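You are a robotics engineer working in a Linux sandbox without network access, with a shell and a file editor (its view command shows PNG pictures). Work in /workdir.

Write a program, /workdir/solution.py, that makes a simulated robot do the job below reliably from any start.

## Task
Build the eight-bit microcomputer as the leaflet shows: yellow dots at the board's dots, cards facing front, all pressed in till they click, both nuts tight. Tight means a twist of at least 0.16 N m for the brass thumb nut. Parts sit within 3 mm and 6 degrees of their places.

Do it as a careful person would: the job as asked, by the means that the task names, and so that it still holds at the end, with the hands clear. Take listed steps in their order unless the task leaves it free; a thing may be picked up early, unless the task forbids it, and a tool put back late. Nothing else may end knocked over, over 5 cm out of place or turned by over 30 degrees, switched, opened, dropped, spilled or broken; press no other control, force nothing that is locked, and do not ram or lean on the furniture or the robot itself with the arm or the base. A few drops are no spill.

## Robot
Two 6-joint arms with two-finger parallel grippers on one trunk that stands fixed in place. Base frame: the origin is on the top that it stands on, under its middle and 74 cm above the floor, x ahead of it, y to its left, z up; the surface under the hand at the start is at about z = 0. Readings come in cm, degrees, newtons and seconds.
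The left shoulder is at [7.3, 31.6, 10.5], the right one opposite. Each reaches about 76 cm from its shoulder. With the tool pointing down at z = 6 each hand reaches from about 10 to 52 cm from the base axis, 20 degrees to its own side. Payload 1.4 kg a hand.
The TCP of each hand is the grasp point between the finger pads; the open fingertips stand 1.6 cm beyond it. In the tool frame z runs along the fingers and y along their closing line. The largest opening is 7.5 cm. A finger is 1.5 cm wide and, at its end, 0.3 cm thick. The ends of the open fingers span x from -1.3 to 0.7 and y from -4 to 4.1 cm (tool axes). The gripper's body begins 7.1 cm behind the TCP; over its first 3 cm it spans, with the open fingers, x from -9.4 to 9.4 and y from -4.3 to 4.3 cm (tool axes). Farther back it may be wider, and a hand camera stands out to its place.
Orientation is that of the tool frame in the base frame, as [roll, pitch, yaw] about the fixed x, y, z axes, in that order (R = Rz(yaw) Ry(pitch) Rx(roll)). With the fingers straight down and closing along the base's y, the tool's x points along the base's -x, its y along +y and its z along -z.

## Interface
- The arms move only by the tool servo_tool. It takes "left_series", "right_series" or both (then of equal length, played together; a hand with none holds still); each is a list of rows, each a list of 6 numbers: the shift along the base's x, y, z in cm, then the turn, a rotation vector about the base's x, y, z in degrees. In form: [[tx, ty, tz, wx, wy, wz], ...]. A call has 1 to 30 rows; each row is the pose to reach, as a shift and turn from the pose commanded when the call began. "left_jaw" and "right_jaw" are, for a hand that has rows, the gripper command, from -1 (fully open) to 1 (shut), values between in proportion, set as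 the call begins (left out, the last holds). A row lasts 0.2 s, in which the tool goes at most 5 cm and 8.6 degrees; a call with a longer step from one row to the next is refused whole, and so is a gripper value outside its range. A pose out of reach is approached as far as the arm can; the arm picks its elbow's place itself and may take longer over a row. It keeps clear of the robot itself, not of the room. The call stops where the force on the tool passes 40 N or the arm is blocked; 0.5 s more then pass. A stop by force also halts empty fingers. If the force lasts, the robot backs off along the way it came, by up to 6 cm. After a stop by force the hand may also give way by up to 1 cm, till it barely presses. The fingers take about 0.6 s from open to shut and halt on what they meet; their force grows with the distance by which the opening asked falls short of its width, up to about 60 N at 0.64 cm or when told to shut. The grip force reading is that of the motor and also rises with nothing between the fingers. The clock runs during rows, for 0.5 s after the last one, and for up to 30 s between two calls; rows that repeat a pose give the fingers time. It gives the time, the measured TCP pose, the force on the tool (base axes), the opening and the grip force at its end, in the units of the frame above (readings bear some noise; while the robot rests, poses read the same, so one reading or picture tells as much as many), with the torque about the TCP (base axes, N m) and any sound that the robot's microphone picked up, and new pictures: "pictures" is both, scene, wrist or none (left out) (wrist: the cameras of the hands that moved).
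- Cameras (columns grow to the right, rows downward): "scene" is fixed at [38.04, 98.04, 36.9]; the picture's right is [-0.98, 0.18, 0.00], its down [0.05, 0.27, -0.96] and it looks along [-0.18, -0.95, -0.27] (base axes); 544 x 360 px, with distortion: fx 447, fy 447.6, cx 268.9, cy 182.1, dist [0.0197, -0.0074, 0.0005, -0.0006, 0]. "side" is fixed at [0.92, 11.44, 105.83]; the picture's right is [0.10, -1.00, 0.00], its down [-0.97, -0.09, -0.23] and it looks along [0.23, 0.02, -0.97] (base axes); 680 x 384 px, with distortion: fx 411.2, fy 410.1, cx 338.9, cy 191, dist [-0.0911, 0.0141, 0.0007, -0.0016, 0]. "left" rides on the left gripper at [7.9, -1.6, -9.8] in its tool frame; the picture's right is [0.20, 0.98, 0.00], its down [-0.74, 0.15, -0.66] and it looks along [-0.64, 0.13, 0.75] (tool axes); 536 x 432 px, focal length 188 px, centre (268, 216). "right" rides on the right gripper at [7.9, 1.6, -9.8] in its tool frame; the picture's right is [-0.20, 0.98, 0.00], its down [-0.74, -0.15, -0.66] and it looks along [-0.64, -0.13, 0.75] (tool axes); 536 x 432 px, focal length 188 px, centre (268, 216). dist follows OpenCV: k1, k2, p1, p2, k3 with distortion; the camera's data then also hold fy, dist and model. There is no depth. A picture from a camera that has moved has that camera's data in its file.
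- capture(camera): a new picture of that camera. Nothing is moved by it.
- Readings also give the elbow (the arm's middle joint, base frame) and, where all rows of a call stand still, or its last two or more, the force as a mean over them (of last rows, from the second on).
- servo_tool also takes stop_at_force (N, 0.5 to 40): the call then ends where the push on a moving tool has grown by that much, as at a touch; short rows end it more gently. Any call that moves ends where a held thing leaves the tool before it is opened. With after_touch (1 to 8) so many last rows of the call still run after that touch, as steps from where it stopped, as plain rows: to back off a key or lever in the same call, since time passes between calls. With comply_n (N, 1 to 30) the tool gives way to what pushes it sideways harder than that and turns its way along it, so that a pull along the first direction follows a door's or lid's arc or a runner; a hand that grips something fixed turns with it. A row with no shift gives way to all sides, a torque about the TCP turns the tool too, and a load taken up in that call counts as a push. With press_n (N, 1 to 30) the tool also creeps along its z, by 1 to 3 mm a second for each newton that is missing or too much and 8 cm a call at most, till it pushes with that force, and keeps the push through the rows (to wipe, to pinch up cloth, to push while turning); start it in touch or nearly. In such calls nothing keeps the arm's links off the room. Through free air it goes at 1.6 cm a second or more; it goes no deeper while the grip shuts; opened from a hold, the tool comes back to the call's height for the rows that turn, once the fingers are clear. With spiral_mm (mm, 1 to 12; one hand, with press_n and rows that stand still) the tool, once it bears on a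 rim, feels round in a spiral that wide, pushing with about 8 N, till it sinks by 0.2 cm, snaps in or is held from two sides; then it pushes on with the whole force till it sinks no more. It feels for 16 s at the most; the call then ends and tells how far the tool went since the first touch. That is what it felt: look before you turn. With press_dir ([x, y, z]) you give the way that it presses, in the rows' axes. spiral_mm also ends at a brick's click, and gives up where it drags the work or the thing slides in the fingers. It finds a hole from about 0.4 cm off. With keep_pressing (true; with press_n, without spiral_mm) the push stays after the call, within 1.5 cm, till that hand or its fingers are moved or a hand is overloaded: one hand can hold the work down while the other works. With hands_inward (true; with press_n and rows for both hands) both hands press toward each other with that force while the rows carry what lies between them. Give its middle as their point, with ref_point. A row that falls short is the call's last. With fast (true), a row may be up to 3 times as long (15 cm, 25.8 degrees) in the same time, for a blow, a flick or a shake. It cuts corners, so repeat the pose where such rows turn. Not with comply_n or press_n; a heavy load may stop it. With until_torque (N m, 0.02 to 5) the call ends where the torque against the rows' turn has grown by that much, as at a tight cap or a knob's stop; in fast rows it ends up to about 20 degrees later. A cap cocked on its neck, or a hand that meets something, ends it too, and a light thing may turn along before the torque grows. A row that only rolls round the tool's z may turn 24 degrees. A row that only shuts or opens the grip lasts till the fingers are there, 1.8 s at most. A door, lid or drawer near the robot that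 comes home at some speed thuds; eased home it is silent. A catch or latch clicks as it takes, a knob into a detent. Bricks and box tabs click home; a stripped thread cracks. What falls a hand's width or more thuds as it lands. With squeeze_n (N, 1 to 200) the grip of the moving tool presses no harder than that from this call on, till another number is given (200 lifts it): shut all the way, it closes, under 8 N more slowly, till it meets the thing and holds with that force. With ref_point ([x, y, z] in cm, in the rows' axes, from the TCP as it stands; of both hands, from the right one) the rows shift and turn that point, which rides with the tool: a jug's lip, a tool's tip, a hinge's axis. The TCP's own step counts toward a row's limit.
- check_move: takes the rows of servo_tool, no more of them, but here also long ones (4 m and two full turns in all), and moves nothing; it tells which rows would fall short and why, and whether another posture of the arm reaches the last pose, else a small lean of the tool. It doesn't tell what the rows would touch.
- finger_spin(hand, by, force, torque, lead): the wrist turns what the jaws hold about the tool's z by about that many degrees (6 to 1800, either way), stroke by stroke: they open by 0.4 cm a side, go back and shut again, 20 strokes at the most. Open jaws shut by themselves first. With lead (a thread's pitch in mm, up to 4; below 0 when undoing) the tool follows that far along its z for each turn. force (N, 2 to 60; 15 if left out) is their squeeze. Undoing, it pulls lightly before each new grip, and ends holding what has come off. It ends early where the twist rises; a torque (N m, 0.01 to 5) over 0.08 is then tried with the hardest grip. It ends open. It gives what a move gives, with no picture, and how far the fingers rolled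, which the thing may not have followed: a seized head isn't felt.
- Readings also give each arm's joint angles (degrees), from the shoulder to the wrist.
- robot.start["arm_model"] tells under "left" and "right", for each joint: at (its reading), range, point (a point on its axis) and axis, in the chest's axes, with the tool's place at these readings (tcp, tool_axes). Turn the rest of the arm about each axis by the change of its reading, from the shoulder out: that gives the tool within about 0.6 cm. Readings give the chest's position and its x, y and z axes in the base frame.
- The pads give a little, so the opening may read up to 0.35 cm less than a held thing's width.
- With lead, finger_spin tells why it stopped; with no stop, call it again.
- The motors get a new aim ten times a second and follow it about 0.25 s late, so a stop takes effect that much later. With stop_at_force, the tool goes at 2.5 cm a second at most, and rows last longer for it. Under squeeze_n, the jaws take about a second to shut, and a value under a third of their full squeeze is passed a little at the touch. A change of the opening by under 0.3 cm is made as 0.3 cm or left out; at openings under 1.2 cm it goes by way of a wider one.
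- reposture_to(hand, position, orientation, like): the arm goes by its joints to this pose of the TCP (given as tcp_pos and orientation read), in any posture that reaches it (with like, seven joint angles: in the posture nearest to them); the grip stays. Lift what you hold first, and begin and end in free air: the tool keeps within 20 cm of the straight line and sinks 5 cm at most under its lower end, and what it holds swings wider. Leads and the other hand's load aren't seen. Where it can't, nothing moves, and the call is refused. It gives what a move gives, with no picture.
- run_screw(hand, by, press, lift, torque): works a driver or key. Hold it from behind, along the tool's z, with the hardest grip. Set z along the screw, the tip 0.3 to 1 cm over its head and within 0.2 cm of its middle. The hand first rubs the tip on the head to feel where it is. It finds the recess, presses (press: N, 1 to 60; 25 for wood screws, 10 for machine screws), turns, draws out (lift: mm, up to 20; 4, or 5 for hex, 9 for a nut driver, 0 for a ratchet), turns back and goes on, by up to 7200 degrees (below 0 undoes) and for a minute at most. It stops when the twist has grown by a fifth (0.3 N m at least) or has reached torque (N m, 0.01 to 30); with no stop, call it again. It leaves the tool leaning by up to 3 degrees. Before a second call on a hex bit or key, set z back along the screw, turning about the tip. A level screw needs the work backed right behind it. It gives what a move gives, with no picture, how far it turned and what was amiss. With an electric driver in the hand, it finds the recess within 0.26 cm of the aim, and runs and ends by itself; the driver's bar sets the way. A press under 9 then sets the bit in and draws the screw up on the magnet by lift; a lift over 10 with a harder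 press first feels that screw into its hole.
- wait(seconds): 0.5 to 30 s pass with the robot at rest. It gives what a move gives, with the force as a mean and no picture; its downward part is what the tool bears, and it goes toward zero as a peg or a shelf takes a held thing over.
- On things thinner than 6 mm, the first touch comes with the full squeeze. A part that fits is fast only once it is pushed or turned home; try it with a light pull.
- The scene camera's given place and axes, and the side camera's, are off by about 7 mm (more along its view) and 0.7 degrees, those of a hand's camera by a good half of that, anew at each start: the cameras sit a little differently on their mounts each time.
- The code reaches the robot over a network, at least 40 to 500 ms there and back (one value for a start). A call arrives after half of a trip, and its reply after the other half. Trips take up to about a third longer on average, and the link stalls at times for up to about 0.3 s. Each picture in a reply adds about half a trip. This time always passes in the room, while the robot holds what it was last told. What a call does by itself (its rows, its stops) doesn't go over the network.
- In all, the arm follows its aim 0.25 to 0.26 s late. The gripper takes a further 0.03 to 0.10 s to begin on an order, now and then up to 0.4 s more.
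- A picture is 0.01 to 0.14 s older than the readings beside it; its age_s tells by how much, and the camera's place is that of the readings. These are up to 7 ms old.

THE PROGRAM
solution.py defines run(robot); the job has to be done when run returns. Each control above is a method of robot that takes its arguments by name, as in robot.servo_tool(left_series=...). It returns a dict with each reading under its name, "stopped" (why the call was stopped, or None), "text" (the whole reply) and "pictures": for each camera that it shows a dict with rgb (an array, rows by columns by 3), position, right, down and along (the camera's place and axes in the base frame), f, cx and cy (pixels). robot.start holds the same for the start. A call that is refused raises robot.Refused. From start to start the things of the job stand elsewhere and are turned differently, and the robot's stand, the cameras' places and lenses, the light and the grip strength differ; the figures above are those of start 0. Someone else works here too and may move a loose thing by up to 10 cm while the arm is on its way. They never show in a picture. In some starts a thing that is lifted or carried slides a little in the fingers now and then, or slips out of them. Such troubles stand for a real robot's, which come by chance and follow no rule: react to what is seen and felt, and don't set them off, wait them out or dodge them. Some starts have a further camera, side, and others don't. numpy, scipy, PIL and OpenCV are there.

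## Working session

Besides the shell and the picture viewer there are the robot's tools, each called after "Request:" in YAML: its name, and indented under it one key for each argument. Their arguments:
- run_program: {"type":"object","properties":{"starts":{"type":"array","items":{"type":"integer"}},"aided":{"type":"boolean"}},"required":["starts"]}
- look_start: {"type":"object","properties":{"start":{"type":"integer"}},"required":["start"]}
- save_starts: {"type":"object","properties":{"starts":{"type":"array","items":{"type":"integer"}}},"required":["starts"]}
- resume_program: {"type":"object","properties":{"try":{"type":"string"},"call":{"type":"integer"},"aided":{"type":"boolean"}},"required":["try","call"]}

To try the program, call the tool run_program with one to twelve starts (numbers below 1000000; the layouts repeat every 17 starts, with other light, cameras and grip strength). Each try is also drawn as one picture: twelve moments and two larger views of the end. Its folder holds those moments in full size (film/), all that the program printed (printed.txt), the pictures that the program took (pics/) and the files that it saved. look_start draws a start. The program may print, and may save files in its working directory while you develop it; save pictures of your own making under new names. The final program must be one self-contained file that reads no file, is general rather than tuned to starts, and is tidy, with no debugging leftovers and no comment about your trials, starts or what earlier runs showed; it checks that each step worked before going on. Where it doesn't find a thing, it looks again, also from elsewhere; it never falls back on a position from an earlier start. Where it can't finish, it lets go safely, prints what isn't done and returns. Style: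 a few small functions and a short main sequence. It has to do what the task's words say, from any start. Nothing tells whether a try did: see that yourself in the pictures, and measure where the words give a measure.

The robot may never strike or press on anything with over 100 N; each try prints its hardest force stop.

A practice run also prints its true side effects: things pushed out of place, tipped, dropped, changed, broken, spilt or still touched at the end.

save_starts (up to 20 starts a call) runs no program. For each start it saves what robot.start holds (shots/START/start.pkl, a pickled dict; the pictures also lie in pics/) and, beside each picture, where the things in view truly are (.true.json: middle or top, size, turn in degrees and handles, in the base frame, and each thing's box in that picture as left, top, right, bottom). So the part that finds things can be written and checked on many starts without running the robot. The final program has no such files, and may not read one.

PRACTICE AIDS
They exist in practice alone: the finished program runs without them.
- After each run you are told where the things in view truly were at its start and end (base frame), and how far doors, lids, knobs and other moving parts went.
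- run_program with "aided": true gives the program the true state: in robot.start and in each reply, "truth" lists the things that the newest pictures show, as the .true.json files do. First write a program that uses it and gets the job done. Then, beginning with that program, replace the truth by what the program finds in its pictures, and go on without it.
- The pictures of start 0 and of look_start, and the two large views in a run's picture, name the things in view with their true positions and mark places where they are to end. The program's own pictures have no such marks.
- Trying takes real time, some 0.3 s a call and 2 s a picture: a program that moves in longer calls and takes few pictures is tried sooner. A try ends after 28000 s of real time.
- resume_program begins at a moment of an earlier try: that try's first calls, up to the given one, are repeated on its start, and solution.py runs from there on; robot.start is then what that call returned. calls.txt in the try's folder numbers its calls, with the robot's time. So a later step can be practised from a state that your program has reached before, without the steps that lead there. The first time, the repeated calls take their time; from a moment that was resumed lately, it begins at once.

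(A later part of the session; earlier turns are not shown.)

```bash
cd /workdir && for s in 74 80 82; do echo == $s; grep -n -B12 -A2 -m1 "out of reach" runs/028_start$s/log.txt | cut -c1-170; done
```

```text
== 74
224-[270]     see timer  w 0.29 q 0.41 [-0.   -0.01 -0.   -0.13]
225-[272]    settle 2 [-0.08 -0.   -0.07] [0.25 0.13 0.16] bias [-0.11 -0.19  0.84 -0.07 -0.04 -0.14]
226-[273]   height -0.06
227-[279]    settle 6 [-0.05  0.03  0.15] [-0.13  0.22  0.07] bias [-0.01 -0.34  0.54  0.12 -0.   -0.17]
228-[280]     see timer  w 0.27 q 0.43 [ 0.01  0.01 -0.    0.25]
229-[282]    settle 2 [-0.01 -0.02 -0.1 ] [0.09 0.23 0.02] bias [-0.06  0.28  0.02  0.37 -0.21 -0.14]
230-[283]     see timer  w 0.25 q 0.39 [-0.   -0.03 -0.    0.64]
231-[285]    grip 3.14 31.7
232-[286]  insert
233-[290]     see board  w 0.28 q 0.46 3 [ 0.01  0.03 -0.1  -0.12 -0.07  0.04]
234-[290]     held w 0.23 q 0.33 moved 0.12 rel [-0.4   0.07  3.57 -0.41] true [-0.4   0.    3.53 -1.    3.  ]
235-[290]  gauge
236:[291]   !! None ["left hand out of reach, approached as far as the arm can: row 2 (row 2: the arm would meet the robot's body; short by 0.3 cm and 1.0 degrees)"]
237-[293]     see board  w 0.27 q 0.46  [ 0.07  0.14  0.02  0.09  0.04 -0.35]
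238-[293]     held w 0.24 q 0.35 moved 0.01 rel [-0.33  0.21  2.94  0.17] true [-0.3   0.2   2.83  0.    3.  ]
== 80
218-[252]    push 13 [-4.1 -1.6 14.4] [-0.   -0.04 -0.06]
219-[253]   !! None ['heard: snap']
220-[253]    push 16 [-4.2 -2.  18. ] [ 0.01 -0.05 -0.15]
221-[255] FIT window chip real 610 cpu 73
222-[256]    can_reach right [ -1.29  -4.9  134.78  60.82  88.5    2.65] True
223-[256]  plan window chip right tilt 10 [ -1.29  -4.56 135.24  60.03  88.5    2.65] None 1.7s
224-[259]     see tray  w 0.25 q 0.40 3 [-0.14 -0.21 -0.02  0.22  0.15 -0.32]
225-[259]     see window chip  w 0.22 q 0.59 [-0.04 -0.41 -0.    1.47]
226-[259]  grip
227-[261]     see tray  w 0.22 q 0.43  [ 0.09  0.02  0.02 -0.26 -0.03  0.45]
228-[261]     see window chip  w 0.21 q 0.63 [-0.01 -0.01  0.   -0.79]
229-[262]    settle 1 [-0.03  0.02 -0.12] [ 0.06  0.2  -0.21] bias [-0.15 -0.35  0.57  0.06  0.03 -0.21]
230:[263]   !! None ["right hand out of reach, approached as far as the arm can: row 2 (row 2: the arm would meet the robot's body; short by 0.4 cm and 0.0 degrees)"]
231-[263]   height 0.60
232-[265]   !! None ["right hand out of reach, approached as far as the arm can: row 5 (row 5: the arm would meet the robot's body; short by 0.4 cm and 1.0 degrees)"]
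== 82
767-[1073]    push 13 [ 3.4 -3.2 12.8] [-0.03  0.04 -0.07]
768-[1074]    push 16 [ 1.6 -2.9 12.1] [-0.04  0.08 -0.14]
769-[1075]    push 19 [ 1.4 -2.1 16.6] [-0.01  0.06 -0.11]
770-[1076]   !! None ['heard: snap']
771-[1076]    push 22 [-0.5 -1.8 17.4] [-0.1   0.11 -0.51]
772-[1080] FIT bar real 1760 cpu 156
773-[1083]    can_reach right [86.48 37.65 76.13 58.59 91.27 14.45] True
774-[1083]  plan bar right tilt 5 [86.48 37.79 76.59 57.99 91.27 14.45] None 9.2s
775-[1087]     see bar  w 0.33 q 0.35 [ 0.75 -1.03  0.   -1.82]
776-[1087]  grip
777-[1089]     see bar  w 0.23 q 0.34 [-0.01  0.54  0.   -0.08]
778-[1090]    settle 1 [-0.07 -0.03  0.01] [-0.1  -0.21 -0.02] bias [ 0.   -0.32  0.21  0.19  0.07 -0.02]
779:[1091]   !! None ["right hand out of reach, approached as far as the arm can: row 4 (row 4: the arm would meet the robot's body; short by 0.3 cm and 0.0 degrees)"]
780-[1091]   height 0.55
781-[1093]    settle 2 [-0.03 -0.    0.09] [ 0.03 -0.02  0.08] bias [-0.02  0.31  1.39 -1.39  0.01  0.08]
```

```bash
cd /workdir && cat sv.py; cat t14.py; for s in 68 71 73 74 75 80 82 84; do echo == $s; grep -E "SETBACK" runs/028_start$s/log.txt | cut -c1-110 | head -4; done; grep -h "see tray\|see rack\|see board" runs/028_start71/log.txt | awk '{gsub(/\[|\]/," ")}1' | awk '$(NF-5)^2+$(NF-4)^2>4' | head
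```

```text
# replays see_stand on logged pictures from the consensus pose; args: pattern stand reach every [shift]
import sys
from hv2 import *
import prog
pat,name,reach,every=sys.argv[1],sys.argv[2],float(sys.argv[3]),int(sys.argv[4]);shift=float(sys.argv[5]) if len(sys.argv)>5 else 0
b=bench();P={p.name:p for p in b.parts};stand=getattr(b,name);b.learn=lambda *a:None
old=prog.best;L={}
def spy(f): L['b']=old(f);L['all']=f;return L['b']
prog.best=spy;rng=np.random.default_rng(0);out=[]
for d in sorted(glob.glob('/workdir/runs/'+pat)):
    D,S=snaps(d);last={s['side']:s for s in S};S={s['n']:s for s in S};F=[f for f in D['fits'] if f['name']==name]
    def cam(f): a=Arm.__new__(Arm);s=S[f['n']];a.side,a.read,a.mount,a.errors=s['side'],s['read'],last[s['side']]['mount'],s['errors'];return a.camera
    F=[f for f in F if f['n']>40];Ts=np.array([cam(f)@f['T'] for f in F])
    for k,f in list(enumerate(F))[::every]:
        near=Ts[max(k-6,0):k+7];M=np.median(near,0);mid=flat(*M[:2,3],yaw_of(M))
        s=S[f['n']];a=arm(s,last)
        for p in b.parts: p.host=p.local=None
        ang=rng.uniform(0,7)
        stand.put(mid@flat(shift*np.cos(ang),shift*np.sin(ang)) if reach else Ts[k]@flat(*rng.normal(0,.12,2)))
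        for n,T in f['on'].items(): P[n].host,P[n].local=stand,T
        if s['held']: a.held=P[s['held'][0]];a.held.host,a.held.local=a,s['held'][1]
        ok=b.see_stand(a,stand,reach);fit=L['b'];e=split(inv(mid)@fit.pose) if fit.pose is not None else np.zeros(6)
        bad=norm(e[:2])>1.5 or norm(e[3:])>4
        out.append((fit.quality,fit.worth,bad,ok))
        if bad or not ok: print(d[-2:],f['n'],'ok' if ok else 'NOT','BAD' if bad else '','w %.2f q %.2f'%fit[:2],e,'was q %.2f'%f['q'],flush=True)
o=np.array(out);print(name,len(o),'good q pct',np.percentile(o[o[:,2]==0,0],[0,2,10,50,90]),'bad q',np.sort(o[o[:,2]==1,0]))
from hv2 import *
import prog,sys
b=bench();R=b.rack;old=prog.best
for d in sorted(glob.glob('runs/028_*'))[int(sys.argv[1])::2]:
    D,S=snaps(d);last={s['side']:s for s in S};S={s['n']:s for s in S};seen=set()
    for f in D['fits']:
        if f['name']!='rack' or f['n']>60 or f['n'] in seen: continue
        seen.add(f['n']);a=arm(S[f['n']],last);T=a.camera@f['T'];L=[]
        for c in R.cards: c.host=None
        def spy(x): L[:]=x;return old(x)
        prog.best=spy;fit=line_up(b,a,flat(*T[:2,3],yaw_of(T)))
        o=[round(c.local[1,3]/4.2) for c in R.cards];print(d[-2:],f['n'],'ok ' if o in([0,2,-2,-1,1],[0,-2,2,1,-1]) else 'BAD',o,' '.join('%.2f/%.2f(%+.0f)'%(*x[:2],(inv(T)@x.pose)[1,3]) for x in L[1::2]))
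== 68
[829] SETBACK the bar is not in its seat
[927] SETBACK in recover the bar is not to be seen
[1028] SETBACK in recover the bar is not to be seen
[1133] SETBACK in recover the bar is not to be seen
== 71
[57] SETBACK the processor is not where it should be
[83] SETBACK the processor is not where it should be
[99] SETBACK the processor is not where it should be
[112] SETBACK no arm can bring the processor to its place
== 73
[1118] SETBACK the back nut is not where it should be
[1146] SETBACK the back nut is not where it should be
[1160] SETBACK the back nut is not where it should be
[1189] SETBACK the back nut is not where it should be
== 74
[340] SETBACK the timer sits badly in the fingers
[358] SETBACK the timer is not where it should be
[450] SETBACK the timer sits badly in the fingers
[947] SETBACK the timer does not enter
== 75
[184] SETBACK the first memory chip did not click
[209] SETBACK the left arm was stopped in row 5 (left hand): the held thing left the tool; the commanded pose 
[233] SETBACK the fingers missed the first memory chip
[262] SETBACK the left arm was stopped in row 5 (left hand): the held thing left the tool; the commanded pose 
== 80
[298] SETBACK the fingers missed the window chip
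[320] SETBACK the fingers missed the window chip
[474] SETBACK the timer did not click
[496] SETBACK the right arm was stopped in row 1 (right hand): the held thing left the tool; the commanded pos
== 82
[1116] SETBACK the right arm was stopped in row 4 (right hand): the held thing left the tool; the commanded po
[1210] SETBACK in recover the bar is not to be seen
[1325] SETBACK in recover the bar is not to be seen
[1420] SETBACK in recover the bar is not to be seen
== 84
[519] SETBACK the red card is not where it should be
[533] SETBACK the red card is not where it should be
[897] SETBACK the bar is not where it should be
[998] SETBACK in recover the bar is not to be seen
 39      see rack  w 0.19 q 0.36 3  -0.22 -2.05 -0.55 -2.28  1.51  0.97 
 55      see tray  w 0.26 q 0.24 3   0.28 -5.32 -0.45 -0.41  6.95 -0.56 
 64      see tray  w 0.31 q 0.37 3  -0.04  3.58 -0.26  0.25 -0.03  0.54 
 97      see tray  w 0.27 q 0.23 3   0.88 -6.   -0.36 -0.33  7.16 -0.11 
 112      see tray  w 0.26 q 0.23 3  -0.1   4.02  0.53  0.54  1.03  0.34 
```

```bash
cd /workdir && for s in 68 71 73 74 75 80 82 84; do echo -n "$s: "; awk '/FIT/{name=$3" "$4} /heard: snap/{getline; if (name ~ /card/) printf "%s/%s ", substr(name,1,3), $3}' runs/028_start$s/log.txt; echo; done; grep -n -A22 -m1 "FIT red card" runs/028_start74/log.txt | tail -3; grep -n "press_top" runs/028_start*/log.txt | wc -l; awk '/FIT/{name=$3" "$4} /press_top/{if (name ~ /card/) print FILENAME, $1, name}' runs/028_start*/log.txt
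```

```text
68: red/19 yel/19 blu/16 whi/16 bla/13 
71: 
73: red/13 yel/10 blu/13 whi/13 bla/22 
74: 
75: 
80: 
82: red/19 yel/22 blu/19 whi/22 bla/22 
84: red/13 yel/13 blu/16 whi/16 bla/16 
690-[1204]     see board  w 0.26 q 0.42  [-0.03  0.   -0.    0.05  0.08  0.02]
691-[1204]     held w 0.26 q 0.42 moved 0.00 rel [ 1.21 -0.05  1.42 -0.04] true [ -3.8 -28.5  -1.   70.    2. ]
692-[1206]    push 10 [-0.9  0.  13.9] [-0.04 -0.03 -0.06]
35
runs/028_start74/log.txt [1225] red card
runs/028_start82/log.txt [1007] white card
```

```bash
cd /workdir && grep -A14 -m1 "SETBACK the right arm was stopped" runs/028_start82/log.txt | cut -c1-200; grep -B12 -m1 "SETBACK the right arm was stopped" runs/028_start82/log.txt | cut -c1-200; echo; grep -B4 -A12 -m1 "SETBACK the bar is not" runs/028_start84/log.txt | cut -c1-200; grep SURVEYED runs/028_start8[24]/log.txt | cut -c1-250; cat show.py | head -30
```

```text
[1116] SETBACK the right arm was stopped in row 4 (right hand): the held thing left the tool; the commanded pose is now the measured one
[1116]  recover
[1123]   confirm bar ['0.05/0.09', '0.08/0.09', '0.12/0.14', '0.12/0.12', '0.13/0.11'] [ 36.5   -1.52  11.11  -0.48  -4.52 158.02]
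[1147]   confirm bar ['0.03/0.02', '0.06/0.11', '0.06/0.11', '0.07/0.10', '0.04/0.09'] [ 60.07 -20.46   0.2   -2.43  -0.37  33.62]
[1152]   confirm bar ['0.08/0.11', '0.04/0.03', '0.12/0.08', '0.10/0.09', '0.12/0.11'] [  45.74   18.61    3.52    1.96   -7.75 -151.35]
[1155]   confirm bar ['0.15/0.37', '0.14/0.35', '0.13/0.33', '0.12/0.39', '0.15/0.36'] [ 36.37  55.22  -4.24   6.84  -1.86 177.94]
[1157]   confirm bar ['0.13/0.40', '0.08/0.09', '0.11/0.40', '0.14/0.40', '0.04/0.04'] [ 40.16  51.35  -6.18  10.09  -2.38 177.83]
[1177]   confirm bar ['0.07/0.16', '0.07/0.13', '0.08/0.11', '0.07/0.09', '0.07/0.09'] [ 50.28  -3.14   1.37  -0.14   0.09 -42.94]
[1179]   confirm bar ['0.06/0.10', '0.05/0.11', '0.05/0.12', '0.05/0.10', '0.05/0.12'] [ 60.71 -21.01  -0.06  -3.72  -0.15  35.89]
[1184]   confirm bar ['0.08/0.11', '0.11/0.10', '0.08/0.12', '0.05/0.04', '0.07/0.10'] [  48.7    15.67   -0.58    0.48   -1.56 -147.25]
[1205]   confirm bar ['0.09/0.11', '0.09/0.06', '0.08/0.07', '0.09/0.13', '0.06/0.07'] [  47.22   13.72    0.35   -0.32    0.43 -131.22]
[1207]   confirm bar ['0.10/0.31', '0.12/0.27', '0.04/0.05', '0.10/0.19', '0.07/0.09'] [49.42 -2.82 -2.19  1.86  1.29 -0.14]
[1210]   confirm bar ['0.14/0.36', '0.14/0.34', '0.09/0.11', '0.14/0.37', '0.14/0.37'] [42.06 50.7  -4.8  -0.3   4.99 -2.24]
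[1210] SETBACK in recover the bar is not to be seen
[1210]  recover
[1099]     see board  w 0.29 q 0.49 3 [-0.08 -0.29  0.14 -0.04  0.02 -0.63]
[1099]     held w 0.22 q 0.46 moved 0.14 rel [ 0.17 -0.06  5.33  0.62] true [   0.2     0.05    5.2  -180.      1.  ]
[1099]  gauge
[1102]     see board  w 0.28 q 0.46  [ 0.12  0.13  0.01  0.1  -0.2   0.09]
[1102]     held w 0.22 q 0.58 moved 0.02 rel [ 0.52 -0.21  3.34 -0.13] true [  0.57  -0.13   2.7  179.     3.  ]
[1108]    settle 6 [ 0.09 -0.01  0.3 ] [-0.4 -0.5  0.1] bias [-0.07 -1.    3.   -2.18 -0.11 -0.1 ]
[1109]     see board  w 0.29 q 0.47  [ 0.16  0.13 -0.06 -0.01  0.18  0.3 ]
[1109]     held w 0.20 q 0.52 moved 0.02 rel [ 0.39 -0.2   2.77 -0.07] true [  0.38  -0.09   2.5  179.     2.  ]
[1113]    settle 4 [0.04 0.04 0.1 ] [-0.19  0.09  0.03] bias [-0.05 -0.8   3.   -1.95 -0.33 -0.16]
[1114]     see board  w 0.28 q 0.47  [ 0.04  0.03  0.11  0.06 -0.08 -0.04]
[1114]     held w 0.22 q 0.62 moved 0.03 rel [ 0.61 -0.08  2.42  0.17] true [  0.71   0.05   2.   179.     3.  ]
[1116]   !! stopped in row 4 (right hand): the held thing left the tool; the commanded pose is now the measured one []
[1116] SETBACK the right arm was stopped in row 4 (right hand): the held thing left the tool; the commanded pose is now the measured one

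[893]    push 2 [-0.2  1.3  2.7] [-0.04 -0.01 -0.05]
[896]  inspect
[897]     see board  w 0.15 q 0.29  [-0.04  0.01  0.    0.15 -0.1  -0.09]
[897]     see bar NOT w 0.14 q 0.40 [0. 0. 0. 0.]
[897] SETBACK the bar is not where it should be
[897]  recover
[908]   confirm bar ['0.08/0.14', '0.08/0.15', '0.04/0.07', '0.07/0.06', '0.08/0.12'] [21.26  1.46  5.75  1.11  2.28 15.97]
[932]   confirm bar ['0.05/0.05', '0.05/0.13', '0.06/0.07', '0.07/0.12', '0.07/0.06'] [  57.58  -13.22    1.06   -0.7     0.47 -112.88]
[936]   confirm bar ['0.14/0.34', '0.14/0.33', '0.14/0.34', '0.14/0.33', '0.14/0.33'] [32.37 47.03 -0.86  0.33  0.84  0.08]
[939]   confirm bar ['0.05/0.02', '0.07/0.05', '0.09/0.19', '0.08/0.06', '0.08/0.06'] [ -0.22 -39.22   1.62   2.48  -0.76 -90.87]
[959]   confirm bar ['0.09/0.09', '0.11/0.46', '0.08/0.07', '0.10/0.10', '0.03/0.02'] [ 22.9  -40.02  -0.01   2.37   3.08  95.55]
[961]   confirm bar ['0.03/0.03', '0.09/0.09', '0.05/0.08', '0.06/0.06', '0.05/0.05'] [ 53.9  -23.95  -0.66   6.13   0.75 -26.16]
[965]   confirm bar ['0.09/0.15', '0.10/0.13', '0.08/0.13', '0.09/0.12', '0.09/0.08'] [  51.04    9.49   -0.8    -1.31    0.58 -114.44]
[987]   confirm bar ['0.08/0.11', '0.08/0.12', '0.08/0.19', '0.07/0.09', '0.09/0.16'] [ 51.99  -1.23  -1.04  -1.49   2.5  -20.19]
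[992]   confirm bar ['0.11/0.13', '0.08/0.06', '0.08/0.06', '0.18/0.43', '0.07/0.10'] [ 57.46 -10.12   0.71  -3.7    7.61 -81.94]
[994]   confirm bar ['0.06/0.09', '0.08/0.09', '0.16/0.42', '0.15/0.39', '0.08/0.08'] [ 52.38 -17.99  -1.95 -11.76   9.6  -10.67]
[996]   confirm bar ['0.04/0.03', '0.04/0.08', '0.05/0.02', '0.09/0.09', '0.03/0.02'] [ 53.2  -24.59  -0.6    2.99  -0.52 -29.41]
runs/028_start82/log.txt:[48] SURVEYED [array([ 34.82,   1.08, 101.03]), array([ 29.95, -27.23,  84.44]), array([  29.16,   27.97, -117.83]), array([  9.59,  11.99, 160.67])] [(0.0), (-8.4), (8.4), (4.2), (-4.2)]
runs/028_start84/log.txt:[47] SURVEYED [array([23.24, -5.89, -8.23]), array([ 26.42, -29.21,  96.61]), array([ 35.85,  24.54, -96.3 ]), array([32.89, 13.45, 91.86])] [(0.0), (-8.4), (8.4), (4.2), (-4.2)]
# show.py RUN n1 n2 ... : pictures with the fits logged at these calls
from data import *
from dev import draw
import sys
d=glob.glob('/workdir/runs/'+sys.argv[1])[0]
D,S=snaps(d);S={s['n']:s for s in S};last={s['side']:s for s in S.values()}
b=Bench.__new__(Bench);b.board,b.tray,b.parts=make_board(),make_tray(),make_parts();b.rack=Rack([p for p in b.parts if p.kind=='card']);b.stands=[b.board,b.tray,b.rack]
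TH={t.name:t for t in b.stands+b.parts}
args=sys.argv[2:];z=1.5;crop=(0,0,536,262);raw=False;cols=2
ims=[]
for a in args:
    if a.startswith('z='): z=float(a[2:]);continue
    if a.startswith('cols='): cols=int(a[5:]);continue
    if a.startswith('crop='): crop=tuple(int(x) for x in a[5:].split(','));continue
    if a=='raw': raw=not raw;continue
    n=int(a);s=S[n];im=(image(s['file'])*last[s['side']]['gain']).clip(0,255)
    arm=arm_of(d,dict(s,mount=last[s['side']]['mount']));hid=arm.hidden()
    out=cv2.resize(np.ascontiguousarray(im.astype(np.uint8)[...,::-1]),None,fx=z,fy=z,interpolation=cv2.INTER_CUBIC)
    for f in D['fits']:
        if f['n']!=n or raw: continue
        t=TH[f['name']];own=list(t.solids)
        for k,L in f['on'].items(): own+=moved(TH[k].solids,L)
        m=Model(own,t.step);T=f['T'];pts,o,step=m.edges(T,hid)
        if not len(pts): continue
        uv,nn,w=nearest_edges(im,T,pts,o,step,1);r=((uv-pixels(apply(T,pts)))*nn).sum(1);w=w/(1+(r/.45)**2)**2
        for p,k in zip((pixels(apply(T,pts))+.5)*z-.5,w): cv2.circle(out,tuple(int(round(a*16)) for a in p),10,((255,255,0) if f['kind']=='stand' else (0,255,0)) if k>.3 else (0,0,255),-1,cv2.LINE_AA,4)
    out=np.ascontiguousarray(out[int(crop[1]*z):int(crop[3]*z),int(crop[0]*z):int(crop[2]*z)][::-1,::-1])
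    cv2.putText(out,str(n),(3,14),0,.5,(0,255,255),1);ims.append(out)
H=max(i.shape[0] for i in ims);W=max(i.shape[1] for i in ims)
ims=[cv2.copyMakeBorder(i,0,H-i.shape[0],0,W-i.shape[1],cv2.BORDER_CONSTANT) for i in ims]
```

```bash
cd /workdir && python show.py '028_start82' z=1.2 raw 1114 1123 && cp /tmp/m.png /tmp/m1.png; tail -5 runs/028_start82/printed.txt | cut -c1-400
```

```text
Stopped: the bar is not to be seen. Not fitted: bar, back nut, front nut.
```

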